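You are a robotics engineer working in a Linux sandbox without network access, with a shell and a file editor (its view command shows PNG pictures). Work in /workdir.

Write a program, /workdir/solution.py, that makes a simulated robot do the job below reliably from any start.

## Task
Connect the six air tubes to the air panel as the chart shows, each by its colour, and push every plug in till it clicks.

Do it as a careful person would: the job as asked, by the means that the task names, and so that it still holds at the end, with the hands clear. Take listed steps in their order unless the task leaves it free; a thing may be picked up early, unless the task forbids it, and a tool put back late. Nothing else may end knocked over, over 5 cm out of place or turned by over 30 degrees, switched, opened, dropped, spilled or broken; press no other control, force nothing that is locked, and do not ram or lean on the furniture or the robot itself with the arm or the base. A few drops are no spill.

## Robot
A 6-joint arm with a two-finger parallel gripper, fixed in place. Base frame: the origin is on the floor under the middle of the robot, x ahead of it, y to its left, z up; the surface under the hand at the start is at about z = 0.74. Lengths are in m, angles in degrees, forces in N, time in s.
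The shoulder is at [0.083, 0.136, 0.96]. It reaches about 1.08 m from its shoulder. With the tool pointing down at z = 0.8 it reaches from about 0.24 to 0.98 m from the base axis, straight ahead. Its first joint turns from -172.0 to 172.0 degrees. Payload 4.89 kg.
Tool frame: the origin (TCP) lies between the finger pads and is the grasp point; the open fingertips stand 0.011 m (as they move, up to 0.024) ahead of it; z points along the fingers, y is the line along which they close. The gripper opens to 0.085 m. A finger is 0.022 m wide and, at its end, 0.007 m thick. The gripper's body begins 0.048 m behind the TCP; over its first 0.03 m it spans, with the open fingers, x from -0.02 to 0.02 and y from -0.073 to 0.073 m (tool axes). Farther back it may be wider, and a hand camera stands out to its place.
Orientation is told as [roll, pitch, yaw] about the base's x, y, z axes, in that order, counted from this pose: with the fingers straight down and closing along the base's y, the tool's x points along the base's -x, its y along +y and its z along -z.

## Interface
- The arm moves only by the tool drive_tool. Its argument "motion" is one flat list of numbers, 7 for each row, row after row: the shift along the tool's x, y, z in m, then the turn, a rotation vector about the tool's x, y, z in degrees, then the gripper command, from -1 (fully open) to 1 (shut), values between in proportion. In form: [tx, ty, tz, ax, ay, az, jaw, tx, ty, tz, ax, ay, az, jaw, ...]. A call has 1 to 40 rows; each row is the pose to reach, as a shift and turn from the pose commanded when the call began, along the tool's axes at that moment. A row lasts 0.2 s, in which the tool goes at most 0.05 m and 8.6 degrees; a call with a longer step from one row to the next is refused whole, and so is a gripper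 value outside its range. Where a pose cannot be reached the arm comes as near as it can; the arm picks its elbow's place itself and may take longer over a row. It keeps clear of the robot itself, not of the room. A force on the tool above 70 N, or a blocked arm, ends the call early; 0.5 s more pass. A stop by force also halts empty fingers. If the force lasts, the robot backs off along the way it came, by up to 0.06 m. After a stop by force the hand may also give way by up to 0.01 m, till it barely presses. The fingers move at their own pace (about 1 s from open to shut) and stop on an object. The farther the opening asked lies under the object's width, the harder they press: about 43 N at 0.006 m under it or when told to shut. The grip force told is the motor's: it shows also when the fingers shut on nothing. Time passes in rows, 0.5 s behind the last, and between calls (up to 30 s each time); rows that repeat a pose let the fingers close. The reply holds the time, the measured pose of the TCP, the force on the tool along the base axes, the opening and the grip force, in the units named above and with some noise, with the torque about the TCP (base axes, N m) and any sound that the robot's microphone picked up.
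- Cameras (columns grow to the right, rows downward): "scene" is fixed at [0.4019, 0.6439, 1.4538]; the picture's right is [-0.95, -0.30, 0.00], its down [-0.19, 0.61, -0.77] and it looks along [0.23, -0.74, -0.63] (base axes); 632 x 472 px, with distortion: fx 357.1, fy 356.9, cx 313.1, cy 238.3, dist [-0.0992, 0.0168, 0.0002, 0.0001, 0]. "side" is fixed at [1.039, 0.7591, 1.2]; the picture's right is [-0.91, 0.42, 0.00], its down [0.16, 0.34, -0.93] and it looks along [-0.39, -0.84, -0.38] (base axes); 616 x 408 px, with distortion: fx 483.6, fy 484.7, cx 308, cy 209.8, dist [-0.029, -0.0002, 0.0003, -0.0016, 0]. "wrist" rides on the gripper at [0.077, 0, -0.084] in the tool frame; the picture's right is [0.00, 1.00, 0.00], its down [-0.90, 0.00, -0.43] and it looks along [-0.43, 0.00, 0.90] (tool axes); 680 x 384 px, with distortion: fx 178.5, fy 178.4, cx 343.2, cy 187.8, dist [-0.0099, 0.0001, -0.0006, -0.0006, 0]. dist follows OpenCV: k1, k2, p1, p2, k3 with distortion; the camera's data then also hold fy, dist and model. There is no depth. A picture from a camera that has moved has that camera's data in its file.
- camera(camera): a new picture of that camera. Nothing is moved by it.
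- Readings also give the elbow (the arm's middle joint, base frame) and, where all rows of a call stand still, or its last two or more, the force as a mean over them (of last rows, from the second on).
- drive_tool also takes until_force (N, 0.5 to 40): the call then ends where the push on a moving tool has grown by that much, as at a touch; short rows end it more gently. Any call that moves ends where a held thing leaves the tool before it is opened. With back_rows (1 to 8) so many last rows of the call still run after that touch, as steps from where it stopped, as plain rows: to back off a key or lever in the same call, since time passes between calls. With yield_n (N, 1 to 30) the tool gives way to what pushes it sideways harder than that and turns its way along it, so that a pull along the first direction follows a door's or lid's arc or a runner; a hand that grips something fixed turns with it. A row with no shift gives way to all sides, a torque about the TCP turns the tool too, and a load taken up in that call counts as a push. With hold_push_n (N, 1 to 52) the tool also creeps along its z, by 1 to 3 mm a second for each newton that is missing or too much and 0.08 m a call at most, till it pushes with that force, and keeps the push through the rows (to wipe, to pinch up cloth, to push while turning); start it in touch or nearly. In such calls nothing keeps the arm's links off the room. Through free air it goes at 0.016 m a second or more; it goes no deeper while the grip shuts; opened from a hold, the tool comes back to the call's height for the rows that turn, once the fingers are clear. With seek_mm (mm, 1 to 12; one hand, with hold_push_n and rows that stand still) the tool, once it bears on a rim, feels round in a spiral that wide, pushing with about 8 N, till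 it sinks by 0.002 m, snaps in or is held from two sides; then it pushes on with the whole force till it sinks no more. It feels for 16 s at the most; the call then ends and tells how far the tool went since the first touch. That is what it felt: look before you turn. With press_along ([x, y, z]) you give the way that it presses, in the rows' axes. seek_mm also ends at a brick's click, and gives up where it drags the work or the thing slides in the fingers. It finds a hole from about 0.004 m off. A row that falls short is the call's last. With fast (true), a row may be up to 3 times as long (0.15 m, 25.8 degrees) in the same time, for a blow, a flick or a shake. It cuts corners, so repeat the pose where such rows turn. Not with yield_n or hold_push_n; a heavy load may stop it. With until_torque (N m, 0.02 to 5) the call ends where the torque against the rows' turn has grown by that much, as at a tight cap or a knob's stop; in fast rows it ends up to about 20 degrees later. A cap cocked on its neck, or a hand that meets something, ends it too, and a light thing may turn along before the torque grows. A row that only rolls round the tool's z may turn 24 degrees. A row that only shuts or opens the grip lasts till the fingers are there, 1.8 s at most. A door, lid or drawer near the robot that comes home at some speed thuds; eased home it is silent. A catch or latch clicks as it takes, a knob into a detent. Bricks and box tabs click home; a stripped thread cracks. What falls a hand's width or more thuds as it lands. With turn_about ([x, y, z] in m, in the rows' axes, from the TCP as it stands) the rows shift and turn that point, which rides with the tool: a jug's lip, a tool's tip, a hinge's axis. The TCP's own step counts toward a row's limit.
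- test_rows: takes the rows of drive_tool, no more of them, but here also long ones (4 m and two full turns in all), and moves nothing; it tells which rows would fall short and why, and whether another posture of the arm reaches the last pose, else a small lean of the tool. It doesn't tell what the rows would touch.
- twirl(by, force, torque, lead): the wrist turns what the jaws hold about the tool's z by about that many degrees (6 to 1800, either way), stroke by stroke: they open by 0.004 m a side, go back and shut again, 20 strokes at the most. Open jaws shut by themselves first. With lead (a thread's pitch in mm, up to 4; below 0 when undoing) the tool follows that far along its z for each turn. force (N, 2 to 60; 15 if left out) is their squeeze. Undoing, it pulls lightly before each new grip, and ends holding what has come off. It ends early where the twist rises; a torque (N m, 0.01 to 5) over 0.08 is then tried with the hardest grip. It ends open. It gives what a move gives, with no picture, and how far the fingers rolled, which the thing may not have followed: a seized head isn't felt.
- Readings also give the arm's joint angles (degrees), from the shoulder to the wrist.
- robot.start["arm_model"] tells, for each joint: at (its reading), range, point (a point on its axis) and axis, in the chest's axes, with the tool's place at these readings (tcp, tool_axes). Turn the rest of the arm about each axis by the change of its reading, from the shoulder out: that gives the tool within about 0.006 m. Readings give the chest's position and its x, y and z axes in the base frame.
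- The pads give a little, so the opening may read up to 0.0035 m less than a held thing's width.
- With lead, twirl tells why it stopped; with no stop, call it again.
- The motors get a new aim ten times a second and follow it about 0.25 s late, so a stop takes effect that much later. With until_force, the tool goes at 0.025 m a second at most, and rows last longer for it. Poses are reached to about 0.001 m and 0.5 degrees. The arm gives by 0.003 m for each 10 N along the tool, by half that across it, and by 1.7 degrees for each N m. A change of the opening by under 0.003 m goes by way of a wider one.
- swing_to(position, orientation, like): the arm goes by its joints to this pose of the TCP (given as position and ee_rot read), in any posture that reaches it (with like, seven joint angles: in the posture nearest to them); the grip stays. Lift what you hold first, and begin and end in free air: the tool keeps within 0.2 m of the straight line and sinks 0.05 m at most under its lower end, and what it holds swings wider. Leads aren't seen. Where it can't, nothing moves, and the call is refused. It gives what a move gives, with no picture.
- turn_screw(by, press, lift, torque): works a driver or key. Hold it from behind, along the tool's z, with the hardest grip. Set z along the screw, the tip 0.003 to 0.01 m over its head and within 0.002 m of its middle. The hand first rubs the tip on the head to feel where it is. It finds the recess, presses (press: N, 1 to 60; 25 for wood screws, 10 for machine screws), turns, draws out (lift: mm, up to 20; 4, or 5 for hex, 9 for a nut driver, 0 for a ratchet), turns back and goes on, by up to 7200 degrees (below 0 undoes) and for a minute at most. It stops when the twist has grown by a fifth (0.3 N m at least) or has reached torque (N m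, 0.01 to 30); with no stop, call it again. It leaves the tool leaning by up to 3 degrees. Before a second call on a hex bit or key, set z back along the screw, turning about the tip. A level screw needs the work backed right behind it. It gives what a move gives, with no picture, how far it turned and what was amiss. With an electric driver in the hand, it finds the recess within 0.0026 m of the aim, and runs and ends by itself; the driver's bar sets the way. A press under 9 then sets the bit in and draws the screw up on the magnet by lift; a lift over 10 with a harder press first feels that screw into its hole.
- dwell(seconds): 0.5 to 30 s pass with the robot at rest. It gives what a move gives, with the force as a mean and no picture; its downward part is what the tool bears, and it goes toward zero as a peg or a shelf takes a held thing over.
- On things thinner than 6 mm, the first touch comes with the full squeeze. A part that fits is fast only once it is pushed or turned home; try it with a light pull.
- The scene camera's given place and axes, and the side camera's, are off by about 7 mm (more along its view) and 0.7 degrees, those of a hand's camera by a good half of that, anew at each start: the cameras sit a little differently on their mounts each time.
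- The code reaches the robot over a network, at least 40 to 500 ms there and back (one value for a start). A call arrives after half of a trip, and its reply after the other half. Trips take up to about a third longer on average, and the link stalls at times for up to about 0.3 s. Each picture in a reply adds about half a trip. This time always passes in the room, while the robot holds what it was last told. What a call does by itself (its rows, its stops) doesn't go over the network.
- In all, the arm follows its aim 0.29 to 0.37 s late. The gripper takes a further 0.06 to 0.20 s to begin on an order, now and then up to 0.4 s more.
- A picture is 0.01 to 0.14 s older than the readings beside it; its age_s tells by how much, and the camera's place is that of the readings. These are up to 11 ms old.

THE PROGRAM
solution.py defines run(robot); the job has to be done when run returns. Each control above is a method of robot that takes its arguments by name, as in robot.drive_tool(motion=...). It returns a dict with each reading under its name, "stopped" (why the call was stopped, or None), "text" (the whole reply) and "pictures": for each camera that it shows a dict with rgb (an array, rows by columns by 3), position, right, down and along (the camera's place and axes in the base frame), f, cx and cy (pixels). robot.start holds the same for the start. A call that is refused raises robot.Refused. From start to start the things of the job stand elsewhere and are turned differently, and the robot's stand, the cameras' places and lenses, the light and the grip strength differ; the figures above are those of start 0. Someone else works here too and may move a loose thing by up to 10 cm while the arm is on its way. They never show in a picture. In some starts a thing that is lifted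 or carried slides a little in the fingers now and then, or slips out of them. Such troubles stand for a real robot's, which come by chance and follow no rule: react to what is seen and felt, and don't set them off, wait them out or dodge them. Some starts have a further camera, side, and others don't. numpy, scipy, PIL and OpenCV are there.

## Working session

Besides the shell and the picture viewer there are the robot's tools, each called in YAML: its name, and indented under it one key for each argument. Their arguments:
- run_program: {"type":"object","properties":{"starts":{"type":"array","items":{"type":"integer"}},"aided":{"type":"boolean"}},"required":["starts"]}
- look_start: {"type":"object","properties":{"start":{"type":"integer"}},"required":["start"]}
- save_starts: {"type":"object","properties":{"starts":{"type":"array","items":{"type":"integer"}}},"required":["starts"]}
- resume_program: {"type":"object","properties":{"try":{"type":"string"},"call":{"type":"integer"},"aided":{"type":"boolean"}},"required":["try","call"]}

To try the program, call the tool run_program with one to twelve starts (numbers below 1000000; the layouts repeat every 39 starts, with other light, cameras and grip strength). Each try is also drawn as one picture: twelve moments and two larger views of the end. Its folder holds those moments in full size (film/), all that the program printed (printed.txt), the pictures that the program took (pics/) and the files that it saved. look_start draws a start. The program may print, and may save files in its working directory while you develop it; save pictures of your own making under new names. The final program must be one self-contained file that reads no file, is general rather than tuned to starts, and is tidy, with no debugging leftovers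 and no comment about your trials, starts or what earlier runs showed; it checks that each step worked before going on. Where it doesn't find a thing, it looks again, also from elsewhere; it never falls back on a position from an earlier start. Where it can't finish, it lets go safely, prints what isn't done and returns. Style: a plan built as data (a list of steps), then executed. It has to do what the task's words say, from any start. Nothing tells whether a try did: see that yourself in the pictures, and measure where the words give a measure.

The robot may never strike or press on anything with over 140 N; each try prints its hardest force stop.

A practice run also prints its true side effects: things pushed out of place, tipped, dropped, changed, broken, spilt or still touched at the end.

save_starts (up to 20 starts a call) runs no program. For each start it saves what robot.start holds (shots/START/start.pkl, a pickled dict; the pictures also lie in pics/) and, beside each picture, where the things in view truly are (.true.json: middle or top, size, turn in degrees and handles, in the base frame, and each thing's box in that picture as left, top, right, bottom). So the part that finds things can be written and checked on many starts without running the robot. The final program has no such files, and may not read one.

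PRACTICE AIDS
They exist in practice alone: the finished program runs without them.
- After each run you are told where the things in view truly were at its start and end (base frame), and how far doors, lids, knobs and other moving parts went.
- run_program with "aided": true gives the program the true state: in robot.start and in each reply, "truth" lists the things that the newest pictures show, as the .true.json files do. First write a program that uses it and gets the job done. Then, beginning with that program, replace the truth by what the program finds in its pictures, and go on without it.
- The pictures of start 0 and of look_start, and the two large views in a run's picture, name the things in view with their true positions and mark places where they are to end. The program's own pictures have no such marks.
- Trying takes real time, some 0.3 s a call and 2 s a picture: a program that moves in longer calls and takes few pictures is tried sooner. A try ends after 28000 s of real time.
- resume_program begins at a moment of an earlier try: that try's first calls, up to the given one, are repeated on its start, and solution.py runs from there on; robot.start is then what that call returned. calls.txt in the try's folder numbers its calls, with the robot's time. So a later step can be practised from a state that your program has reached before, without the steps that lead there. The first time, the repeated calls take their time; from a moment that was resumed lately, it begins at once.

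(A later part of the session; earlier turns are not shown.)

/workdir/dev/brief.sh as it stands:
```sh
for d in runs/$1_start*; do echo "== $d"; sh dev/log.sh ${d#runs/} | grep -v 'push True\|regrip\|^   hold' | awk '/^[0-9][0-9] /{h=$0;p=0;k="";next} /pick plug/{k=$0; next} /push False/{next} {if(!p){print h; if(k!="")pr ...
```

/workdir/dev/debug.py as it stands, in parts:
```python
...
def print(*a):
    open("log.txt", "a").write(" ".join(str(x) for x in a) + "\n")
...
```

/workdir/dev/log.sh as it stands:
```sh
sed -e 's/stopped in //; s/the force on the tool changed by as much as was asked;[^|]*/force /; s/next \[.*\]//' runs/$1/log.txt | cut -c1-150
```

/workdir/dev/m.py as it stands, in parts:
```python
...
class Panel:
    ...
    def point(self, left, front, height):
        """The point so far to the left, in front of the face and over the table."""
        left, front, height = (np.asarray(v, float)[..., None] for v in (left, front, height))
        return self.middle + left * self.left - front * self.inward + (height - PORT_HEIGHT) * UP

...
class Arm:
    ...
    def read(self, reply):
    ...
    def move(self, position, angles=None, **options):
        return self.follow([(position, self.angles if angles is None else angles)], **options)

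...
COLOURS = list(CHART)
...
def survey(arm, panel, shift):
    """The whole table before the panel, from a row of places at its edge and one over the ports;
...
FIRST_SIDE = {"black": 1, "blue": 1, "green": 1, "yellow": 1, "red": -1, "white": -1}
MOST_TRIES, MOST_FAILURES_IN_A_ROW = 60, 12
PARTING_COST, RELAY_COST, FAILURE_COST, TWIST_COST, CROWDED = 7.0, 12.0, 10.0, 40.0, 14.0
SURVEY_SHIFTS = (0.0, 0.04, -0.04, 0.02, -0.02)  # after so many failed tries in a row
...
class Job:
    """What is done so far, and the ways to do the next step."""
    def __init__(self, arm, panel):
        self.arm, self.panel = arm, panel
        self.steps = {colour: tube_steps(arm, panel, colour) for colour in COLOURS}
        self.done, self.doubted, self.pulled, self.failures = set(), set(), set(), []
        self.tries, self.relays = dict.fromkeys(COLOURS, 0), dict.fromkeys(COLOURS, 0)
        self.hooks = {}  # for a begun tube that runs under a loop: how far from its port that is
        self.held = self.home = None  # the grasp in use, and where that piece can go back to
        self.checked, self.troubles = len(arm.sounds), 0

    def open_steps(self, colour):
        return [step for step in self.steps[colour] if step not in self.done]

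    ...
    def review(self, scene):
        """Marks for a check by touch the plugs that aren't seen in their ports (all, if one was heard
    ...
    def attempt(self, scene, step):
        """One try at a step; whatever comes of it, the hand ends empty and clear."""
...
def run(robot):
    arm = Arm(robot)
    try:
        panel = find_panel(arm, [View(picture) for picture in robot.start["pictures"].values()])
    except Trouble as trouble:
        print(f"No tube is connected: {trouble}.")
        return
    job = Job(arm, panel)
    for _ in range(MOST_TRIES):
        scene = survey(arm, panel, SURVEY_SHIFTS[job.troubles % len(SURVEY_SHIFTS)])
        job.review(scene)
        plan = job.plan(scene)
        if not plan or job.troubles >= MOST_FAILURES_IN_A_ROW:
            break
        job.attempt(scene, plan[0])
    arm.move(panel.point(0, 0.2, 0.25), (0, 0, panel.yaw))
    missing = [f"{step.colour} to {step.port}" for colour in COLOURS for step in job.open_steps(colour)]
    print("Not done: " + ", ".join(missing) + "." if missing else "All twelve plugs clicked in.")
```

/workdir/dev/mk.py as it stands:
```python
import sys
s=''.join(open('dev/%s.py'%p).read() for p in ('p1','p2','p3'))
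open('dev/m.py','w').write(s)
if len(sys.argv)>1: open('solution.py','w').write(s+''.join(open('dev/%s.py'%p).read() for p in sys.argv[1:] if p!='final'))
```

run_program:
  starts: [1338,1340,1342,1343,1344,1345,1346,1348]

```text
start 1338: the program ran to its end; ended at 1267 s after 561 calls; force stops 0; side effects: none; picture: runs/055_start1338/film.png
truly, at the start (base frame, m): black air tube middle [0.755, -0.016, 0.743]; black plug middle [0.935, 0.113, 0.747], turned -60.0 degrees; black plug middle [0.576, -0.145, 0.747], turned 127.0 degrees; blue air tube middle [0.703, -0.196, 0.743]; blue plug middle [0.86, -0.046, 0.747], turned -49.0 degrees; blue plug middle [0.555, -0.356, 0.747], turned -42.0 degrees; white air tube middle [0.721, -0.245, 0.744]; white plug middle [0.829, -0.111, 0.747], turned 145.0 degrees; white plug middle [0.601, -0.369, 0.747], turned -48.0 degrees; red air tube middle [0.831, -0.17, 0.744]; red plug middle [0.932, -0.053, 0.747], turned 141.0 degrees; red plug middle [0.728, -0.286, 0.747], turned -42.0 degrees; green air tube middle [0.751, -0.114, 0.743]; green plug middle [0.908, 0.036, 0.747], turned -54.0 degrees; green plug middle [0.594, -0.265, 0.747], turned 142.0 degrees; yellow air tube middle [0.577, -0.24, 0.743]
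truly, at the end (base frame, m): black air tube middle [0.864, -0.031, 0.764]; black plug middle [1.011, -0.035, 0.776], turned 45.0 degrees; black plug middle [0.861, -0.185, 0.776], turned -129.0 degrees; blue air tube middle [0.806, -0.091, 0.768]; blue plug middle [0.811, -0.235, 0.776], turned -151.0 degrees; blue plug middle [0.956, -0.09, 0.776], turned 23.0 degrees; white air tube middle [0.817, -0.103, 0.769]; white plug middle [0.917, -0.129, 0.776], turned 50.0 degrees; white plug middle [0.836, -0.21, 0.776], turned 38.0 degrees; red air tube middle [0.646, -0.282, 0.771]; red plug middle [0.68, -0.366, 0.776], turned 56.0 degrees; red plug middle [0.737, -0.309, 0.776], turned 46.0 degrees; green air tube middle [0.644, -0.254, 0.766]; green plug middle [0.787, -0.26, 0.776], turned 42.0 degrees; green plug middle [0.642, -0.405, 0.776], turned -125.0 degrees; yellow air tube middle [0.592, -0.296, 0.763]
All twelve plugs clicked in. rounds 12 1336 s

start 1340: the program ran to its end; ended at 1986 s after 772 calls; force stops 0; side effects: none; picture: runs/055_start1340/film.png
truly, at the start (base frame, m): black air tube middle [0.639, 0.045, 0.743]; black plug middle [0.791, 0.207, 0.747], turned -48.0 degrees; black plug middle [0.488, -0.116, 0.747], turned 138.0 degrees; blue air tube middle [0.732, -0.051, 0.745]; blue plug middle [0.861, 0.122, 0.748], turned -133.0 degrees; blue plug middle [0.572, -0.196, 0.747], turned -55.0 degrees; white air tube middle [0.649, -0.208, 0.744]; white plug middle [0.777, -0.093, 0.747], turned 136.0 degrees; white plug middle [0.521, -0.324, 0.747], turned -54.0 degrees; red air tube middle [0.855, 0.081, 0.749]; red plug middle [0.986, 0.165, 0.747], turned -58.0 degrees; red plug middle [0.72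, 0.006, 0.747], turned 118.0 degrees; green air tube middle [0.806, 0.08, 0.745]; green plug middle [0.933, 0.253, 0.747], turned 136.0 degrees; green plug middle [0.717, -0.117, 0.748], turned -39.0 degrees; yellow air tube middle [0.588, -0.088, 0.743]
truly, at the end (base frame, m): black air tube middle [0.864, 0.109, 0.768]; black plug middle [0.861, -0.044, 0.776], turned 47.0 degrees; black plug middle [1.011, 0.106, 0.776], turned -134.0 degrees; blue air tube middle [0.807, 0.052, 0.77]; blue plug middle [0.811, -0.094, 0.776], turned 50.0 degrees; blue plug middle [0.956, 0.051, 0.776], turned 72.0 degrees; white air tube middle [0.817, 0.038, 0.766]; white plug middle [0.918, 0.012, 0.776], turned 46.0 degrees; white plug middle [0.836, -0.069, 0.776], turned 44.0 degrees; red air tube middle [0.658, -0.13, 0.779]; red plug middle [0.737, -0.167, 0.776], turned -137.0 degrees; red plug middle [0.68, -0.224, 0.776], turned -135.0 degrees; green air tube middle [0.643, -0.113, 0.766]; green plug middle [0.786, -0.119, 0.776], turned -99.0 degrees; green plug middle [0.641, -0.263, 0.776], turned -136.0 degrees; yellow air tube middle [0.593, -0.154, 0.763]
All twelve plugs clicked in. rounds 19 1846 s

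start 1342: the program ran to its end; ended at 1287 s after 616 calls; force stops 0; side effects: none; picture: runs/055_start1342/film.png
truly, at the start (base frame, m): black air tube middle [0.664, -0.033, 0.743]; black plug middle [0.83, 0.114, 0.747], turned -54.0 degrees; black plug middle [0.499, -0.18, 0.747], turned 133.0 degrees; blue air tube middle [0.609, -0.224, 0.743]; blue plug middle [0.758, -0.066, 0.747], turned -44.0 degrees; blue plug middle [0.461, -0.383, 0.747], turned -45.0 degrees; white air tube middle [0.677, -0.24, 0.744]; white plug middle [0.806, -0.126, 0.747], turned 136.0 degrees; white plug middle [0.547, -0.354, 0.747], turned -60.0 degrees; red air tube middle [0.747, -0.125, 0.744]; red plug middle [0.862, -0.021, 0.747], turned 135.0 degrees; red plug middle [0.632, -0.229, 0.747], turned -49.0 degrees; green air tube middle [0.704, -0.073, 0.743]; green plug middle [0.862, 0.077, 0.747], turned -54.0 degrees; green plug middle [0.545, -0.221, 0.747], turned 138.0 degrees; yellow air tube middle [0.588, -0.157, 0.743]
truly, at the end (base frame, m): black air tube middle [0.828, 0.003, 0.767]; black plug middle [0.825, -0.15, 0.776], turned 47.0 degrees; black plug middle [0.975, 0.0, 0.776], turned 47.0 degrees; blue air tube middle [0.772, -0.054, 0.773]; blue plug middle [0.776, -0.2, 0.776], turned -141.0 degrees; blue plug middle [0.921, -0.055, 0.776], turned -135.0 degrees; white air tube middle [0.782, -0.068, 0.767]; white plug middle [0.882, -0.094, 0.776], turned 47.0 degrees; white plug middle [0.801, -0.175, 0.776], turned 47.0 degrees; red air tube middle [0.611, -0.248, 0.772]; red plug middle [0.701, -0.274, 0.776], turned -174.0 degrees; red plug middle [0.645, -0.331, 0.776], turned -120.0 degrees; green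 air tube middle [0.608, -0.219, 0.764]; green plug middle [0.606, -0.369, 0.776], turned 46.0 degrees; green plug middle [0.751, -0.225, 0.776], turned 46.0 degrees; yellow air tube middle [0.557, -0.26, 0.765]
All twelve plugs clicked in. rounds 14 1309 s

start 1343: the program ran to its end; ended at 1365 s after 854 calls; force stops 0; side effects: none; picture: runs/055_start1343/film.png
truly, at the start (base frame, m): black air tube middle [0.417, -0.462, 0.743]; black plug middle [0.638, -0.465, 0.747], turned 94.0 degrees; black plug middle [0.2, -0.429, 0.747], turned -101.0 degrees; blue air tube middle [0.295, -0.635, 0.743]; blue plug middle [0.51, -0.671, 0.747], turned -100.0 degrees; blue plug middle [0.08, -0.6, 0.747], turned -99.0 degrees; white air tube middle [0.236, -0.673, 0.744]; white plug middle [0.408, -0.673, 0.747], turned 94.0 degrees; white plug middle [0.063, -0.674, 0.747], turned -96.0 degrees; red air tube middle [0.452, -0.617, 0.744]; red plug middle [0.606, -0.63, 0.747], turned 88.0 degrees; red plug middle [0.298, -0.603, 0.747], turned -96.0 degrees; green air tube middle [0.322, -0.53, 0.743]; green plug middle [0.533, -0.584, 0.747], turned 78.0 degrees; green plug middle [0.112, -0.471, 0.747], turned 71.0 degrees; yellow air tube middle [0.238, -0.563, 0.746]
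truly, at the end (base frame, m): black air tube middle [0.537, -0.583, 0.768]; black plug middle [0.64, -0.69, 0.776], turned -10.0 degrees; black plug middle [0.427, -0.69, 0.776], turned 178.0 degrees; blue air tube middle [0.457, -0.584, 0.765]; blue plug middle [0.358, -0.69, 0.776], turned -5.0 degrees; blue plug middle [0.562, -0.69, 0.776], turned -179.0 degrees; white air tube middle [0.454, -0.601, 0.767]; white plug middle [0.507, -0.69, 0.776], turned -3.0 degrees; white plug middle [0.392, -0.69, 0.776], turned 2.0 degrees; red air tube middle [0.207, -0.607, 0.772]; red plug middle [0.253, -0.689, 0.776], turned 167.0 degrees; red plug middle [0.172, -0.69, 0.776], turned -9.0 degrees; green air tube middle [0.225, -0.585, 0.765]; green plug middle [0.323, -0.69, 0.776], turned 8.0 degrees; green plug middle [0.118, -0.69, 0.776], turned 1.0 degrees; yellow air tube middle [0.16, -0.577, 0.767]
All twelve plugs clicked in. rounds 15 1481 s

start 1344: the program ran to its end; ended at 1288 s after 591 calls; force stops 0; side effects: none; picture: runs/055_start1344/film.png
truly, at the start (base frame, m): black air tube middle [0.812, 0.116, 0.743]; black plug middle [0.988, 0.25, 0.747], turned -55.0 degrees; black plug middle [0.636, -0.019, 0.747], turned 128.0 degrees; blue air tube middle [0.7, -0.138, 0.743]; blue plug middle [0.852, 0.018, 0.747], turned -45.0 degrees; blue plug middle [0.548, -0.294, 0.747], turned -44.0 degrees; white air tube middle [0.771, -0.17, 0.744]; white plug middle [0.898, -0.054, 0.747], turned -51.0 degrees; white plug middle [0.647, -0.291, 0.747], turned 138.0 degrees; red air tube middle [0.915, 0.03, 0.744]; red plug middle [1.037, 0.126, 0.747], turned 128.0 degrees; red plug middle [0.792, -0.063, 0.747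], turned -53.0 degrees; green air tube middle [0.736, -0.009, 0.743]; green plug middle [0.915, 0.117, 0.747], turned 125.0 degrees; green plug middle [0.557, -0.132, 0.747], turned 121.0 degrees; yellow air tube middle [0.623, -0.166, 0.745]
truly, at the end (base frame, m): black air tube middle [0.899, 0.074, 0.767]; black plug middle [0.896, -0.079, 0.776], turned 50.0 degrees; black plug middle [1.046, 0.07, 0.776], turned -135.0 degrees; blue air tube middle [0.842, 0.016, 0.772]; blue plug middle [0.847, -0.129, 0.776], turned -139.0 degrees; blue plug middle [0.991, 0.016, 0.776], turned -138.0 degrees; white air tube middle [0.852, 0.003, 0.767]; white plug middle [0.953, -0.023, 0.776], turned 45.0 degrees; white plug middle [0.871, -0.104, 0.776], turned 41.0 degrees; red air tube middle [0.682, -0.176, 0.77]; red plug middle [0.773, -0.203, 0.776], turned -133.0 degrees; red plug middle [0.715, -0.26, 0.776], turned -132.0 degrees; green air tube middle [0.679, -0.148, 0.768]; green plug middle [0.677, -0.299, 0.776], turned 51.0 degrees; green plug middle [0.822, -0.154, 0.776], turned -107.0 degrees; yellow air tube middle [0.628, -0.19, 0.763]
All twelve plugs clicked in. rounds 13 1314 s

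start 1345: the program ran to its end; ended at 1294 s after 608 calls; force stops 0; side effects: none; picture: runs/055_start1345/film.png
truly, at the start (base frame, m): black air tube middle [0.604, 0.01, 0.743]; black plug middle [0.752, 0.175, 0.747], turned -47.0 degrees; black plug middle [0.456, -0.155, 0.747], turned 139.0 degrees; blue air tube middle [0.63, -0.177, 0.743]; blue plug middle [0.799, -0.04, 0.747], turned 131.0 degrees; blue plug middle [0.456, -0.307, 0.747], turned -54.0 degrees; white air tube middle [0.587, -0.296, 0.744]; white plug middle [0.708, -0.174, 0.747], turned 139.0 degrees; white plug middle [0.465, -0.419, 0.747], turned 145.0 degrees; red air tube middle [0.731, -0.094, 0.746]; red plug middle [0.83, 0.025, 0.747], turned 140.0 degrees; red plug middle [0.64, -0.22, 0.747], turned -37.0 degrees; green air tube middle [0.684, -0.087, 0.751]; green plug middle [0.787, 0.104, 0.747], turned 150.0 degrees; green plug middle [0.606, -0.289, 0.748], turned -19.0 degrees; yellow air tube middle [0.548, -0.139, 0.743]
truly, at the end (base frame, m): black air tube middle [0.757, 0.003, 0.765]; black plug middle [0.905, 0.0, 0.776], turned -10.0 degrees; black plug middle [0.755, -0.15, 0.776], turned -109.0 degrees; blue air tube middle [0.7, -0.056, 0.77]; blue plug middle [0.85, -0.055, 0.776], turned 52.0 degrees; blue plug middle [0.705, -0.2, 0.777], turned 38.0 degrees; white air tube middle [0.711, -0.068, 0.771]; white plug middle [0.811, -0.094, 0.776], turned 48.0 degrees; white plug middle [0.73, -0.175, 0.776], turned 45.0 degrees; red air tube middle [0.541, -0.248, 0.769]; red plug middle [0.631, -0.274, 0.776], turned 40.0 degrees; red plug middle [0.574, -0.331, 0.776], turned 46.0 degrees; green air tube middle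 [0.535, -0.222, 0.766]; green plug middle [0.68, -0.225, 0.776], turned 45.0 degrees; green plug middle [0.536, -0.369, 0.776], turned 44.0 degrees; yellow air tube middle [0.486, -0.26, 0.767]
All twelve plugs clicked in. rounds 13 1423 s

start 1346: the program ran to its end; ended at 1510 s after 651 calls; force stops 0; side effects: none; picture: runs/055_start1346/film.png
truly, at the start (base frame, m): black air tube middle [0.521, -0.066, 0.743]; black plug middle [0.678, 0.09, 0.747], turned -50.0 degrees; black plug middle [0.365, -0.223, 0.747], turned 136.0 degrees; blue air tube middle [0.55, -0.194, 0.743]; blue plug middle [0.716, -0.053, 0.747], turned -51.0 degrees; blue plug middle [0.384, -0.335, 0.747], turned -51.0 degrees; white air tube middle [0.594, -0.28, 0.744]; white plug middle [0.718, -0.16, 0.747], turned 136.0 degrees; white plug middle [0.468, -0.398, 0.747], turned -47.0 degrees; red air tube middle [0.69, -0.128, 0.744]; red plug middle [0.806, -0.026, 0.747], turned 133.0 degrees; red plug middle [0.574, -0.231, 0.747], turned -48.0 degrees; green air tube middle [0.723, -0.022, 0.743]; green plug middle [0.9, 0.106, 0.747], turned -61.0 degrees; green plug middle [0.547, -0.149, 0.747], turned 130.0 degrees; yellow air tube middle [0.488, -0.157, 0.743]
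truly, at the end (base frame, m): black air tube middle [0.756, 0.003, 0.768]; black plug middle [0.755, -0.15, 0.776], turned 157.0 degrees; black plug middle [0.905, 0.0, 0.776], turned 33.0 degrees; blue air tube middle [0.701, -0.054, 0.772]; blue plug middle [0.705, -0.199, 0.776], turned 71.0 degrees; blue plug middle [0.85, -0.055, 0.776], turned -17.0 degrees; white air tube middle [0.711, -0.068, 0.767]; white plug middle [0.811, -0.093, 0.776], turned 46.0 degrees; white plug middle [0.73, -0.175, 0.776], turned 48.0 degrees; red air tube middle [0.54, -0.248, 0.772]; red plug middle [0.631, -0.273, 0.776], turned -142.0 degrees; red plug middle [0.574, -0.331, 0.776], turned -2.0 degrees; green air tube middle [0.537, -0.218, 0.768]; green plug middle [0.68, -0.225, 0.776], turned -133.0 degrees; green plug middle [0.536, -0.369, 0.776], turned -130.0 degrees; yellow air tube middle [0.487, -0.26, 0.762]
All twelve plugs clicked in. rounds 15 1424 s

start 1348: the program ran to its end; ended at 1220 s after 557 calls; force stops 0; side effects: none; picture: runs/055_start1348/film.png
truly, at the start (base frame, m): black air tube middle [0.842, 0.059, 0.743]; black plug middle [1.032, 0.173, 0.747], turned -61.0 degrees; black plug middle [0.648, -0.047, 0.747], turned -64.0 degrees; blue air tube middle [0.821, -0.064, 0.743]; blue plug middle [0.963, 0.101, 0.747], turned -43.0 degrees; blue plug middle [0.687, -0.235, 0.747], turned -38.0 degrees; white air tube middle [0.679, -0.283, 0.744]; white plug middle [0.826, -0.192, 0.747], turned 126.0 degrees; white plug middle [0.533, -0.375, 0.747], turned -64.0 degrees; red air tube middle [0.915, -0.048, 0.744]; red plug middle [1.036, 0.05, 0.747], turned 131.0 degrees; red plug middle [0.794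, -0.144, 0.747], turned -53.0 degrees; green air tube middle [0.796, -0.109, 0.749]; green plug middle [0.971, 0.021, 0.747], turned 126.0 degrees; green plug middle [0.633, -0.253, 0.747], turned -46.0 degrees; yellow air tube middle [0.674, -0.103, 0.746]
truly, at the end (base frame, m): black air tube middle [0.899, 0.004, 0.769]; black plug middle [0.896, -0.15, 0.776], turned 137.0 degrees; black plug middle [1.046, 0.0, 0.776], turned -134.0 degrees; blue air tube middle [0.842, -0.055, 0.771]; blue plug middle [0.991, -0.055, 0.776], turned 59.0 degrees; blue plug middle [0.847, -0.2, 0.776], turned -132.0 degrees; white air tube middle [0.853, -0.067, 0.767]; white plug middle [0.953, -0.093, 0.776], turned 45.0 degrees; white plug middle [0.871, -0.175, 0.776], turned 42.0 degrees; red air tube middle [0.683, -0.246, 0.77]; red plug middle [0.773, -0.273, 0.776], turned -134.0 degrees; red plug middle [0.716, -0.331, 0.776], turned -151.0 degrees; green air tube middle [0.672, -0.226, 0.771]; green plug middle [0.822, -0.224, 0.776], turned 52.0 degrees; green plug middle [0.677, -0.369, 0.776], turned 44.0 degrees; yellow air tube middle [0.628, -0.26, 0.762]
All twelve plugs clicked in. rounds 12 1277 s
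```

```bash
cd /workdir; sh dev/brief.sh 055 | grep -v "All twelve"
```

```text
== runs/055_start1338
21 green VALVE C call 474  
   pick plug [274.4 133.6   6. ] fit 0.94 turn 109 pitch -0.9 cost 13.5 rp [0. 0.] open 26.5 [-14.    0.   17.5]
     ! call 485 ['pick', 'pick'] row 13: force | heard None F [ 0.5 -0.8  1.8] [262.4 128.4  29.3]
23 green FLAP BACK call 520  
   pick plug [-309.6  266.6    6.1] fit 1.00 turn -105 pitch -1.2 cost 0.1 rp [0. 0.] open 22.0 [-5.   0.  17.5]
== runs/055_start1340
19 green FLAP BACK call 426  
   pick TUBE [ -9.4 247.5  15.1] fit 1.00 turn -186 pitch 20.0 cost 11.0 rp [  0. -20.] open 20.0 [ 0.  0. 14.]
   set down [-166.   147.4   11. ]
22 blue PRESS DOWN call 496  
PRESS DOWN: other tubes crowd the blue plug
24 blue PRESS DOWN call 527  
   pick TUBE [-181.5   92.1    4.1] fit 1.00 turn -72 pitch -3.4 cost 20.9 rp [0. 0.] open 14.0 [ 0.   0.  20.9]
   set down [-341.   213.3    2.5]
27 blue VALVE B call 603  
   pick TUBE [199.6 258.8  10.7] fit 1.00 turn -166 pitch 25.1 cost 11.0 rp [  0.  -25.1] open 20.0 [ 0.   0.  17.3]
   set down [ 62.8 142.6   6.2]
28 blue VALVE B call 633  
   pick plug [-107.1   79.4   14.3] fit 0.92 turn -64 pitch 18.4 cost 0.0 rp [ 0.  18.4] open 22.0 [-5.   0.  17.5]
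     ! call 646 ['connect', 'carry'] row 10: force | heard None F [-1.1 -2.5 -1.3] [-63.2  80.7  93.2]
VALVE B: the blue tube is caught
   hooks {'blue': np.float64(0.317009460016565)}
   set down [-135.7   80.5    8.1]
30 blue VALVE B call 671  
   pick TUBE [ -0.3 128.1  31.7] fit 1.00 turn -71 pitch 6.0 cost 15.0 rp [0. 6.] open 20.0 [ 0.  0. 14.]
   set down [ 63.4 140.9   8.7]
31 blue VALVE B call 700  
VALVE B: other tubes crowd the blue plug
33 blue VALVE B call 731  
   pick plug [-78.7 140.3   8.4] fit 0.83 turn -66 pitch 5.5 cost 15.3 rp [-18.    5.5] open 18.5 [-14.    0.   20.1]
== runs/055_start1342
07 black VALVE P call 167  
VALVE P: other tubes crowd the black plug
09 black VALVE P call 198  
   pick TUBE [-6.2 98.6  7.8] fit 1.00 turn -70 pitch 11.8 cost 13.0 rp [ 0.  11.8] open 14.0 [ 0.   0.  18.2]
     ! call 201 ['pick', 'pick'] row 11: force | heard None F [-0.2  0.4  0.8] [-11.   97.1  30.3]
     ! call 204 ['set_down'] row 12: force | heard None F [ 0.5 -0.5  1.1] [13.9 98.3 30.6]
   set down [14.3 98.3  6.6]
26 red VALVE E call 570  
   pick plug [-105.7  306.5   -4.8] fit 0.99 turn 161 pitch 12.8 cost 3.7 rp [ 0.  -9.2] open 18.5 [-9.   0.  17.5]
== runs/055_start1343
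11 black VALVE P call 358  
   pick plug [-42.9  79.3   8.4] fit 0.93 turn -41 pitch 12.6 cost 6.7 rp [ 0.  12.6] open 26.5 [ 4.   0.  17.9]
     ! call 371 ['pick', 'pick'] row 12: force | heard None F [ 0.5  0.4 -0.1] [-49.2  71.3  30.7]
VALVE P: the fingers don't get round the black tube
13 black VALVE P call 410  
     ! call 414 ['lay_anew', 'rake'] row 20: force | heard None F [ 0.3 -0.2  0.9] [-35.   98.8  37.7]
   RAKE [-35.5  99.5  23.6] to [-95.2 104.7  23.6] cost 8.0
14 black VALVE P call 441  
     ! call 445 ['lay_anew', 'rake'] row 20: force | heard None F [ 0.1 -0.9  0. ] [-57.6 112.2  37.3]
     ! call 447 ['rake'] row 11: the held thing left the tool; the commanded pose is now  | heard None F [-0.6 -0.9  1
   RAKE [-57.6 112.   23.6] to [-117.2  118.5   23.6] cost 13.8
27 yellow VALVE D call 808  
   pick plug [107.5  89.8  35.7] fit 0.97 turn 79 pitch -1.6 cost 0.5 rp [ 0.  -1.6] open 22.0 [-5.   0.  17.5]
== runs/055_start1344
23 green FLAP BACK call 520  
   pick TUBE [-37.7 248.9  13. ] fit 1.00 turn -169 pitch 19.4 cost 11.0 rp [  0.  -19.4] open 20.0 [ 0.  0. 14.]
   set down [-167.5  146.2   10.7]
24 green FLAP BACK call 550  
   pick plug [-319.4  247.6    7. ] fit 1.00 turn -101 pitch -1.2 cost 0.2 rp [0. 0.] open 22.0 [-5.   0.  17.5]
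== runs/055_start1345
07 black VALVE P call 173  
   pick plug [-72.6 116.1  10.6] fit 1.08 turn -83 pitch 19.4 cost 3.2 rp [18.  19.4] open 22.0 [-5.   0.  20.2]
VALVE P: the plug doesn't click into VALVE P
     ! call 193 ['set_down'] row 15: force | heard None F [ 0.3 -0.4  1.3] [-68.1  86.8  29.4]
   set down [-73.3  86.2   8.7]
25 yellow EJECTOR AIR call 562  
   pick plug [-410.7  187.5    7.2] fit 1.02 turn -81 pitch -0.7 cost 0.3 rp [0. 0.] open 22.0 [-5.   0.  17.5]
== runs/055_start1346
07 black VALVE P call 170  
VALVE P: other tubes crowd the black plug
09 black VALVE P call 201  
   pick TUBE [17.2 99.2 18.8] fit 1.00 turn -67 pitch 6.6 cost 12.3 rp [0.  6.6] open 20.0 [ 0.  0. 14.]
     ! call 207 ['set_down'] row 11: force | heard None F [-0.1  0.7  0.7] [ 37.4 105.2  29.9]
   set down [ 37.8 105.3  13.7]
22 green FLAP BACK call 491  
   pick TUBE [ -9.9 243.5  16.6] fit 1.00 turn -188 pitch 19.0 cost 11.0 rp [  0. -19.] open 20.0 [ 0.  0. 14.]
   set down [-162.   145.9   10.8]
27 red VALVE E call 605  
   pick plug [-103.1  306.4   -4.3] fit 0.99 turn 160 pitch 14.7 cost 1.3 rp [10.  14.7] open 18.5 [-1.   0.  17.5]
== runs/055_start1348
23 green FLAP BACK call 516  
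   pick plug [-310.8  270.2    6.2] fit 1.02 turn -106 pitch 0.9 cost 1.2 rp [0.  0.9] open 18.5 [-1.   0.  17.9]
```

```bash
cd /workdir; python3 - <<'E'
s=open('dev/p3.py').read()
def rep(a,b):
    global s
    assert s.count(a)==1,(s.count(a),a)
    s=s.replace(a,b)
a=s.index('        self.done, self.doubted, self.pulled, self.failures ='); b=s.index('    def open_steps(')
s=s[:a]+'''        self.done = set()  # steps whose plug has clicked in
        self.doubted, self.pulled = set(), set()  # steps to check by touch, and those that have passed that check
        self.tries = dict.fromkeys(COLOURS, 0)  # for each tube, since its last click
        self.relays = dict.fromkeys(COLOURS, 0)  # those of the tries that only moved it
        self.failures, self.troubles = [], 0  # the spots at which tries have failed, and how many did in a row
        self.hooks = {}  # for a begun tube that runs under a loop: how far from its port that is
        self.held = self.home = None  # the grasp in use, and where that piece can go back to
        self.checked = len(arm.sounds)

'''+s[b:]
a=s.index('    job = Job(arm, panel)'); b=s.index('    missing = [')
s=s[:a]+'''    job = Job(arm, panel)
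    try:
        for _ in range(MOST_TRIES):
            scene = survey(arm, panel, SURVEY_SHIFTS[job.troubles % len(SURVEY_SHIFTS)])
            job.review(scene)
            plan = job.plan(scene)
            if not plan or job.troubles >= MOST_TROUBLES:
                break
            job.attempt(scene, plan[0])
        arm.move(panel.point(0, 0.2, 0.25), (0, 0, panel.yaw))
    except Trouble as trouble:
        print(f"Stopped: {trouble}.")
'''+s[b:]
rep('MOST_TRIES, MOST_FAILURES_IN_A_ROW = 60, 12\n','MOST_TRIES, MOST_TROUBLES = 60, 12\n')
open('dev/p3.py','w').write(s)
E
python3 dev/mk.py debug; python3 dev/lint.py dev/m.py; awk 'length>120' dev/m.py; tail -24 dev/m.py; python3 -c "
for l in (6,15,26,37,13,25,2,5): print(1365+l,end=',')"
```

```text
unused global run
        self.tries[step.colour] -= 1


def run(robot):
    arm = Arm(robot)
    try:
        panel = find_panel(arm, [View(picture) for picture in robot.start["pictures"].values()])
    except Trouble as trouble:
        print(f"No tube is connected: {trouble}.")
        return
    job = Job(arm, panel)
    try:
        for _ in range(MOST_TRIES):
            scene = survey(arm, panel, SURVEY_SHIFTS[job.troubles % len(SURVEY_SHIFTS)])
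            job.review(scene)
            plan = job.plan(scene)
            if not plan or job.troubles >= MOST_TROUBLES:
                break
            job.attempt(scene, plan[0])
        arm.move(panel.point(0, 0.2, 0.25), (0, 0, panel.yaw))
    except Trouble as trouble:
        print(f"Stopped: {trouble}.")
    missing = [f"{step.colour} to {step.port}" for colour in COLOURS for step in job.open_steps(colour)]
    print("Not done: " + ", ".join(missing) + "." if missing else "All twelve plugs clicked in.")
1371,1380,1391,1402,1378,1390,1367,1370,
```

run_program:
  starts: [1371,1380,1391,1402,1378,1390,1367,1370]

```text
start 1371: the program ran to its end; ended at 1819 s after 937 calls; force stops 0; side effects: none; picture: runs/056_start1371/film.png
truly, at the start (base frame, m): black air tube middle [0.521, -0.072, 0.743]; black plug middle [0.666, 0.095, 0.747], turned -42.0 degrees; black plug middle [0.377, -0.24, 0.747], turned 140.0 degrees; blue air tube middle [0.542, -0.222, 0.749]; blue plug middle [0.68, -0.054, 0.747], turned 143.0 degrees; blue plug middle [0.403, -0.39, 0.747], turned -41.0 degrees; white air tube middle [0.628, -0.222, 0.744]; white plug middle [0.749, -0.1, 0.747], turned 136.0 degrees; white plug middle [0.507, -0.346, 0.747], turned -45.0 degrees; red air tube middle [0.735, -0.005, 0.747]; red plug middle [0.887, 0.025, 0.747], turned -82.0 degrees; red plug middle [0.581, -0.015, 0.749], turned 87.0 degrees; green air tube middle [0.707, -0.087, 0.743]; green plug middle [0.856, 0.071, 0.747], turned -46.0 degrees; green plug middle [0.562, -0.249, 0.747], turned -47.0 degrees; yellow air tube middle [0.647, -0.113, 0.746]
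truly, at the end (base frame, m): black air tube middle [0.758, 0.004, 0.769]; black plug middle [0.755, -0.15, 0.776], turned 53.0 degrees; black plug middle [0.905, 0.0, 0.776], turned 70.0 degrees; blue air tube middle [0.699, -0.056, 0.765]; blue plug middle [0.705, -0.2, 0.776], turned 46.0 degrees; blue plug middle [0.85, -0.055, 0.776], turned 77.0 degrees; white air tube middle [0.708, -0.069, 0.77]; white plug middle [0.73, -0.175, 0.776], turned 44.0 degrees; white plug middle [0.811, -0.093, 0.776], turned 49.0 degrees; red air tube middle [0.54, -0.247, 0.77]; red plug middle [0.574, -0.331, 0.776], turned -126.0 degrees; red plug middle [0.631, -0.273, 0.776], turned 47.0 degrees; green air tube middle [0.537, -0.219, 0.767]; green plug middle [0.68, -0.225, 0.776], turned -131.0 degrees; green plug middle [0.536, -0.37, 0.776], turned -133.0 degrees; yellow air tube middle [0.492, -0.255, 0.774]
All twelve plugs clicked in. rounds 24 1700 s

start 1380: the program ran to its end; ended at 2069 s after 843 calls; force stops 0; side effects: none; picture: runs/056_start1380/film.png
truly, at the start (base frame, m): black air tube middle [0.569, 0.048, 0.743]; black plug middle [0.736, 0.192, 0.747], turned -49.0 degrees; black plug middle [0.403, -0.099, 0.747], turned 131.0 degrees; blue air tube middle [0.683, -0.095, 0.748]; blue plug middle [0.821, 0.071, 0.747], turned 142.0 degrees; blue plug middle [0.516, -0.229, 0.747], turned -59.0 degrees; white air tube middle [0.639, -0.158, 0.764]; white plug middle [0.79, -0.087, 0.799], turned 114.0 degrees; white plug middle [0.503, -0.258, 0.748], turned -52.0 degrees; red air tube middle [0.703, 0.059, 0.747]; red plug middle [0.856, 0.037, 0.747], turned -94.0 degrees; red plug middle [0.55, 0.087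, 0.747], turned 111.0 degrees; green air tube middle [0.638, -0.016, 0.743]; green plug middle [0.806, 0.122, 0.747], turned -54.0 degrees; green plug middle [0.472, -0.156, 0.747], turned -53.0 degrees; yellow air tube middle [0.533, -0.065, 0.743]
truly, at the end (base frame, m): black air tube middle [0.751, 0.056, 0.763]; black plug middle [0.904, 0.07, 0.776], turned 42.0 degrees; black plug middle [0.754, -0.079, 0.775], turned -148.0 degrees; blue air tube middle [0.706, 0.02, 0.765]; blue plug middle [0.85, 0.016, 0.776], turned -134.0 degrees; blue plug middle [0.705, -0.129, 0.776], turned 38.0 degrees; white air tube middle [0.705, -0.002, 0.775]; white plug middle [0.811, -0.023, 0.776], turned -136.0 degrees; white plug middle [0.73, -0.105, 0.776], turned -134.0 degrees; red air tube middle [0.541, -0.175, 0.77]; red plug middle [0.631, -0.203, 0.776], turned -135.0 degrees; red plug middle [0.574, -0.26, 0.776], turned -131.0 degrees; green air tube middle [0.538, -0.148, 0.768]; green plug middle [0.536, -0.299, 0.776], turned -131.0 degrees; green plug middle [0.68, -0.153, 0.776], turned -129.0 degrees; yellow air tube middle [0.486, -0.19, 0.763]
All twelve plugs clicked in. rounds 20 1835 s

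start 1391: the program ran to its end; ended at 2137 s after 1196 calls; force stops 0; side effects: air green a on the floor; air green b on the floor; picture: runs/056_start1391/film.png
truly, at the start (base frame, m): black air tube middle [0.748, -0.021, 0.749]; black plug middle [0.845, 0.177, 0.747], turned 158.0 degrees; black plug middle [0.649, -0.218, 0.749], turned -20.0 degrees; blue air tube middle [0.778, -0.101, 0.743]; blue plug middle [0.928, 0.056, 0.747], turned -45.0 degrees; blue plug middle [0.627, -0.258, 0.747], turned -48.0 degrees; white air tube middle [0.677, -0.161, 0.744]; white plug middle [0.786, -0.027, 0.747], turned 144.0 degrees; white plug middle [0.565, -0.293, 0.747], turned -44.0 degrees; red air tube middle [0.847, 0.012, 0.747]; red plug middle [0.917, 0.15, 0.747], turned 152.0 degrees; red plug middle [0.779, -0.127, 0.748], turned -51.0 degrees; green air tube middle [0.71, -0.088, 0.748]; green plug middle [0.825, 0.096, 0.747], turned -33.0 degrees; green plug middle [0.581, -0.259, 0.747], turned 137.0 degrees; yellow air tube middle [0.573, -0.061, 0.743]
truly, at the end (base frame, m): black air tube middle [0.821, 0.067, 0.773]; black plug middle [0.975, 0.07, 0.776], turned 47.0 degrees; black plug middle [0.825, -0.08, 0.776], turned 41.0 degrees; blue air tube middle [0.772, 0.015, 0.761]; blue plug middle [0.921, 0.016, 0.776], turned 50.0 degrees; blue plug middle [0.776, -0.129, 0.776], turned 18.0 degrees; white air tube middle [0.781, 0.004, 0.769]; white plug middle [0.801, -0.105, 0.776], turned -130.0 degrees; white plug middle [0.882, -0.023, 0.776], turned -133.0 degrees; red air tube middle [0.612, -0.175, 0.771]; red plug middle [0.645, -0.26, 0.776], turned 48.0 degrees; red plug middle [0.702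, -0.203, 0.776], turned 43.0 degrees; green air tube middle [0.451, 0.351, 0.004]; green plug middle [0.568, 0.168, 0.007], turned 7.0 degrees; green plug middle [0.327, 0.53, 0.007], turned -144.0 degrees; yellow air tube middle [0.557, -0.19, 0.762]
Not done: green to VALVE C, green to FLAP BACK. rounds 36 1785 s

start 1402: the program ran to its end; ended at 1550 s after 746 calls; force stops 0; side effects: none; picture: runs/056_start1402/film.png
truly, at the start (base frame, m): black air tube middle [0.751, -0.03, 0.743]; black plug middle [0.914, 0.119, 0.747], turned -48.0 degrees; black plug middle [0.59, -0.182, 0.747], turned 134.0 degrees; blue air tube middle [0.7, -0.253, 0.743]; blue plug middle [0.87, -0.118, 0.747], turned -52.0 degrees; blue plug middle [0.531, -0.39, 0.747], turned -51.0 degrees; white air tube middle [0.624, -0.321, 0.748]; white plug middle [0.776, -0.24, 0.747], turned -65.0 degrees; white plug middle [0.474, -0.407, 0.747], turned 123.0 degrees; red air tube middle [0.705, -0.226, 0.748]; red plug middle [0.797, -0.101, 0.747], turned 144.0 degrees; red plug middle [0.62, -0.356, 0.747], turned -34.0 degrees; green air tube middle [0.661, -0.141, 0.749]; green plug middle [0.84, -0.017, 0.747], turned -64.0 degrees; green plug middle [0.489, -0.273, 0.747], turned 128.0 degrees; yellow air tube middle [0.673, -0.129, 0.745]
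truly, at the end (base frame, m): black air tube middle [0.823, -0.071, 0.77]; black plug middle [0.825, -0.221, 0.776], turned 53.0 degrees; black plug middle [0.975, -0.071, 0.776], turned 46.0 degrees; blue air tube middle [0.771, -0.126, 0.775]; blue plug middle [0.921, -0.126, 0.776], turned -156.0 degrees; blue plug middle [0.776, -0.27, 0.776], turned -134.0 degrees; white air tube middle [0.776, -0.144, 0.77]; white plug middle [0.801, -0.246, 0.776], turned -135.0 degrees; white plug middle [0.882, -0.164, 0.776], turned -136.0 degrees; red air tube middle [0.612, -0.319, 0.761]; red plug middle [0.645, -0.401, 0.776], turned 68.0 degrees; red plug middle [0.702, -0.344, 0.776], turned 42.0 degrees; green air tube middle [0.607, -0.29, 0.767]; green plug middle [0.606, -0.44, 0.776], turned 46.0 degrees; green plug middle [0.751, -0.295, 0.776], turned -109.0 degrees; yellow air tube middle [0.557, -0.33, 0.763]
All twelve plugs clicked in. rounds 17 1504 s

start 1378: the program ran to its end; ended at 1455 s after 556 calls; force stops 0; side effects: none; picture: runs/056_start1378/film.png
truly, at the start (base frame, m): black air tube middle [0.788, 0.0, 0.743]; black plug middle [0.958, 0.142, 0.747], turned -46.0 degrees; black plug middle [0.617, -0.141, 0.747], turned 131.0 degrees; blue air tube middle [0.724, -0.145, 0.749]; blue plug middle [0.888, -0.016, 0.748], turned -77.0 degrees; blue plug middle [0.613, -0.328, 0.747], turned 157.0 degrees; white air tube middle [0.745, -0.278, 0.744]; white plug middle [0.868, -0.157, 0.747], turned 139.0 degrees; white plug middle [0.622, -0.4, 0.747], turned -57.0 degrees; red air tube middle [0.852, -0.1, 0.744]; red plug middle [0.961, 0.01, 0.747], turned 138.0 degrees; red plug middle [0.742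, -0.209, 0.747], turned -46.0 degrees; green air tube middle [0.764, -0.043, 0.75]; green plug middle [0.948, 0.055, 0.747], turned -50.0 degrees; green plug middle [0.566, -0.042, 0.723], turned 85.0 degrees; yellow air tube middle [0.622, -0.179, 0.745]
truly, at the end (base frame, m): black air tube middle [0.899, 0.003, 0.766]; black plug middle [1.046, 0.0, 0.776], turned 47.0 degrees; black plug middle [0.896, -0.15, 0.776], turned 41.0 degrees; blue air tube middle [0.841, -0.056, 0.769]; blue plug middle [0.846, -0.2, 0.776], turned 165.0 degrees; blue plug middle [0.991, -0.055, 0.776], turned 36.0 degrees; white air tube middle [0.852, -0.068, 0.769]; white plug middle [0.953, -0.093, 0.776], turned 46.0 degrees; white plug middle [0.871, -0.175, 0.776], turned 43.0 degrees; red air tube middle [0.682, -0.247, 0.77]; red plug middle [0.716, -0.331, 0.776], turned -142.0 degrees; red plug middle [0.773, -0.274, 0.776], turned 57.0 degrees; green air tube middle [0.679, -0.219, 0.766]; green plug middle [0.677, -0.369, 0.776], turned -136.0 degrees; green plug middle [0.822, -0.224, 0.776], turned -135.0 degrees; yellow air tube middle [0.634, -0.255, 0.77]
All twelve plugs clicked in. rounds 12 1303 s

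start 1390: the program ran to its end; ended at 1317 s after 577 calls; force stops 0; side effects: none; picture: runs/056_start1390/film.png
truly, at the start (base frame, m): black air tube middle [0.691, 0.045, 0.743]; black plug middle [0.867, 0.179, 0.747], turned -58.0 degrees; black plug middle [0.516, -0.09, 0.747], turned 129.0 degrees; blue air tube middle [0.547, -0.257, 0.744]; blue plug middle [0.649, -0.066, 0.75], turned 160.0 degrees; blue plug middle [0.436, -0.445, 0.747], turned -33.0 degrees; white air tube middle [0.383, -0.179, 0.727]; white plug middle [0.284, -0.122, 0.617], turned -155.0 degrees; white plug middle [0.525, -0.256, 0.752], turned 66.0 degrees; red air tube middle [0.439, -0.152, 0.745]; red plug middle [0.303, -0.156, 0.686], turned 132.0 degrees; red plug middle [0.591, -0.153, 0.75], turned -91.0 degrees; green air tube middle [0.691, -0.044, 0.743]; green plug middle [0.866, 0.085, 0.747], turned -55.0 degrees; green plug middle [0.518, -0.177, 0.747], turned 131.0 degrees; yellow air tube middle [0.61, -0.196, 0.746]
truly, at the end (base frame, m): black air tube middle [0.79, 0.038, 0.773]; black plug middle [0.94, 0.035, 0.776], turned 57.0 degrees; black plug middle [0.79, -0.114, 0.776], turned 38.0 degrees; blue air tube middle [0.739, -0.018, 0.77]; blue plug middle [0.741, -0.164, 0.776], turned -135.0 degrees; blue plug middle [0.885, -0.019, 0.776], turned -134.0 degrees; white air tube middle [0.74, -0.038, 0.772]; white plug middle [0.847, -0.058, 0.776], turned 45.0 degrees; white plug middle [0.765, -0.14, 0.776], turned 45.0 degrees; red air tube middle [0.585, -0.202, 0.778]; red plug middle [0.667, -0.238, 0.776], turned -140.0 degrees; red plug middle [0.61, -0.295, 0.776], turned -136.0 degrees; green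 air tube middle [0.574, -0.184, 0.76]; green plug middle [0.716, -0.189, 0.776], turned 97.0 degrees; green plug middle [0.571, -0.334, 0.776], turned -129.0 degrees; yellow air tube middle [0.521, -0.226, 0.758]
All twelve plugs clicked in. rounds 13 1202 s

start 1367: the program ran to its end; ended at 1250 s after 563 calls; force stops 0; side effects: none; picture: runs/056_start1367/film.png
truly, at the start (base frame, m): black air tube middle [0.665, -0.019, 0.743]; black plug middle [0.829, 0.129, 0.747], turned -54.0 degrees; black plug middle [0.501, -0.168, 0.747], turned 133.0 degrees; blue air tube middle [0.661, -0.22, 0.749]; blue plug middle [0.842, -0.098, 0.747], turned 126.0 degrees; blue plug middle [0.48, -0.341, 0.747], turned -58.0 degrees; white air tube middle [0.631, -0.31, 0.746]; white plug middle [0.769, -0.207, 0.747], turned -53.0 degrees; white plug middle [0.488, -0.407, 0.747], turned 124.0 degrees; red air tube middle [0.677, -0.203, 0.753]; red plug middle [0.761, -0.072, 0.748], turned -78.0 degrees; red plug middle [0.598, -0.336, 0.758], turned 173.0 degrees; green air tube middle [0.702, -0.188, 0.743]; green plug middle [0.817, -0.003, 0.747], turned -30.0 degrees; green plug middle [0.586, -0.373, 0.747], turned 113.0 degrees; yellow air tube middle [0.555, -0.156, 0.743]
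truly, at the end (base frame, m): black air tube middle [0.757, -0.067, 0.772]; black plug middle [0.905, -0.071, 0.776], turned 169.0 degrees; black plug middle [0.754, -0.22, 0.777], turned -98.0 degrees; blue air tube middle [0.706, -0.121, 0.772]; blue plug middle [0.85, -0.125, 0.776], turned -134.0 degrees; blue plug middle [0.705, -0.27, 0.776], turned 46.0 degrees; white air tube middle [0.71, -0.139, 0.771]; white plug middle [0.811, -0.164, 0.776], turned -138.0 degrees; white plug middle [0.73, -0.246, 0.776], turned -134.0 degrees; red air tube middle [0.548, -0.31, 0.778]; red plug middle [0.631, -0.345, 0.776], turned -134.0 degrees; red plug middle [0.574, -0.401, 0.776], turned -135.0 degrees; green air tube middle [0.538, -0.289, 0.764]; green plug middle [0.681, -0.295, 0.776], turned 84.0 degrees; green plug middle [0.536, -0.44, 0.776], turned -137.0 degrees; yellow air tube middle [0.486, -0.33, 0.766]
All twelve plugs clicked in. rounds 12 1145 s

start 1370: the program ran to its end; ended at 1425 s after 721 calls; force stops 0; side effects: none; picture: runs/056_start1370/film.png
truly, at the start (base frame, m): black air tube middle [0.585, 0.121, 0.743]; black plug middle [0.753, 0.266, 0.747], turned -54.0 degrees; black plug middle [0.418, -0.024, 0.747], turned 132.0 degrees; blue air tube middle [0.594, -0.141, 0.78]; blue plug middle [0.807, -0.125, 0.805], turned 88.0 degrees; blue plug middle [0.39, -0.202, 0.748], turned -71.0 degrees; white air tube middle [0.726, -0.13, 0.795]; white plug middle [0.885, -0.138, 0.759], turned -34.0 degrees; white plug middle [0.567, -0.108, 0.752], turned 38.0 degrees; red air tube middle [0.707, -0.01, 0.744]; red plug middle [0.803, 0.112, 0.747], turned -55.0 degrees; red plug middle [0.615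, -0.134, 0.747], turned -37.0 degrees; green air tube middle [0.732, 0.133, 0.743]; green plug middle [0.907, 0.262, 0.747], turned 128.0 degrees; green plug middle [0.546, 0.021, 0.747], turned -63.0 degrees; yellow air tube middle [0.507, -0.067, 0.746]
truly, at the end (base frame, m): black air tube middle [0.756, 0.144, 0.77]; black plug middle [0.754, -0.009, 0.776], turned 45.0 degrees; black plug middle [0.905, 0.141, 0.776], turned 45.0 degrees; blue air tube middle [0.701, 0.087, 0.766]; blue plug middle [0.705, -0.058, 0.776], turned 46.0 degrees; blue plug middle [0.85, 0.087, 0.776], turned 46.0 degrees; white air tube middle [0.718, 0.075, 0.773]; white plug middle [0.81, 0.049, 0.776], turned 46.0 degrees; white plug middle [0.73, -0.034, 0.776], turned 43.0 degrees; red air tube middle [0.536, -0.121, 0.789]; red plug middle [0.631, -0.132, 0.776], turned -137.0 degrees; red plug middle [0.574, -0.19, 0.776], turned -133.0 degrees; green air tube middle [0.537, -0.077, 0.769]; green plug middle [0.536, -0.228, 0.776], turned 165.0 degrees; green plug middle [0.68, -0.083, 0.776], turned 28.0 degrees; yellow air tube middle [0.488, -0.117, 0.765]
All twelve plugs clicked in. rounds 17 1352 s
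```

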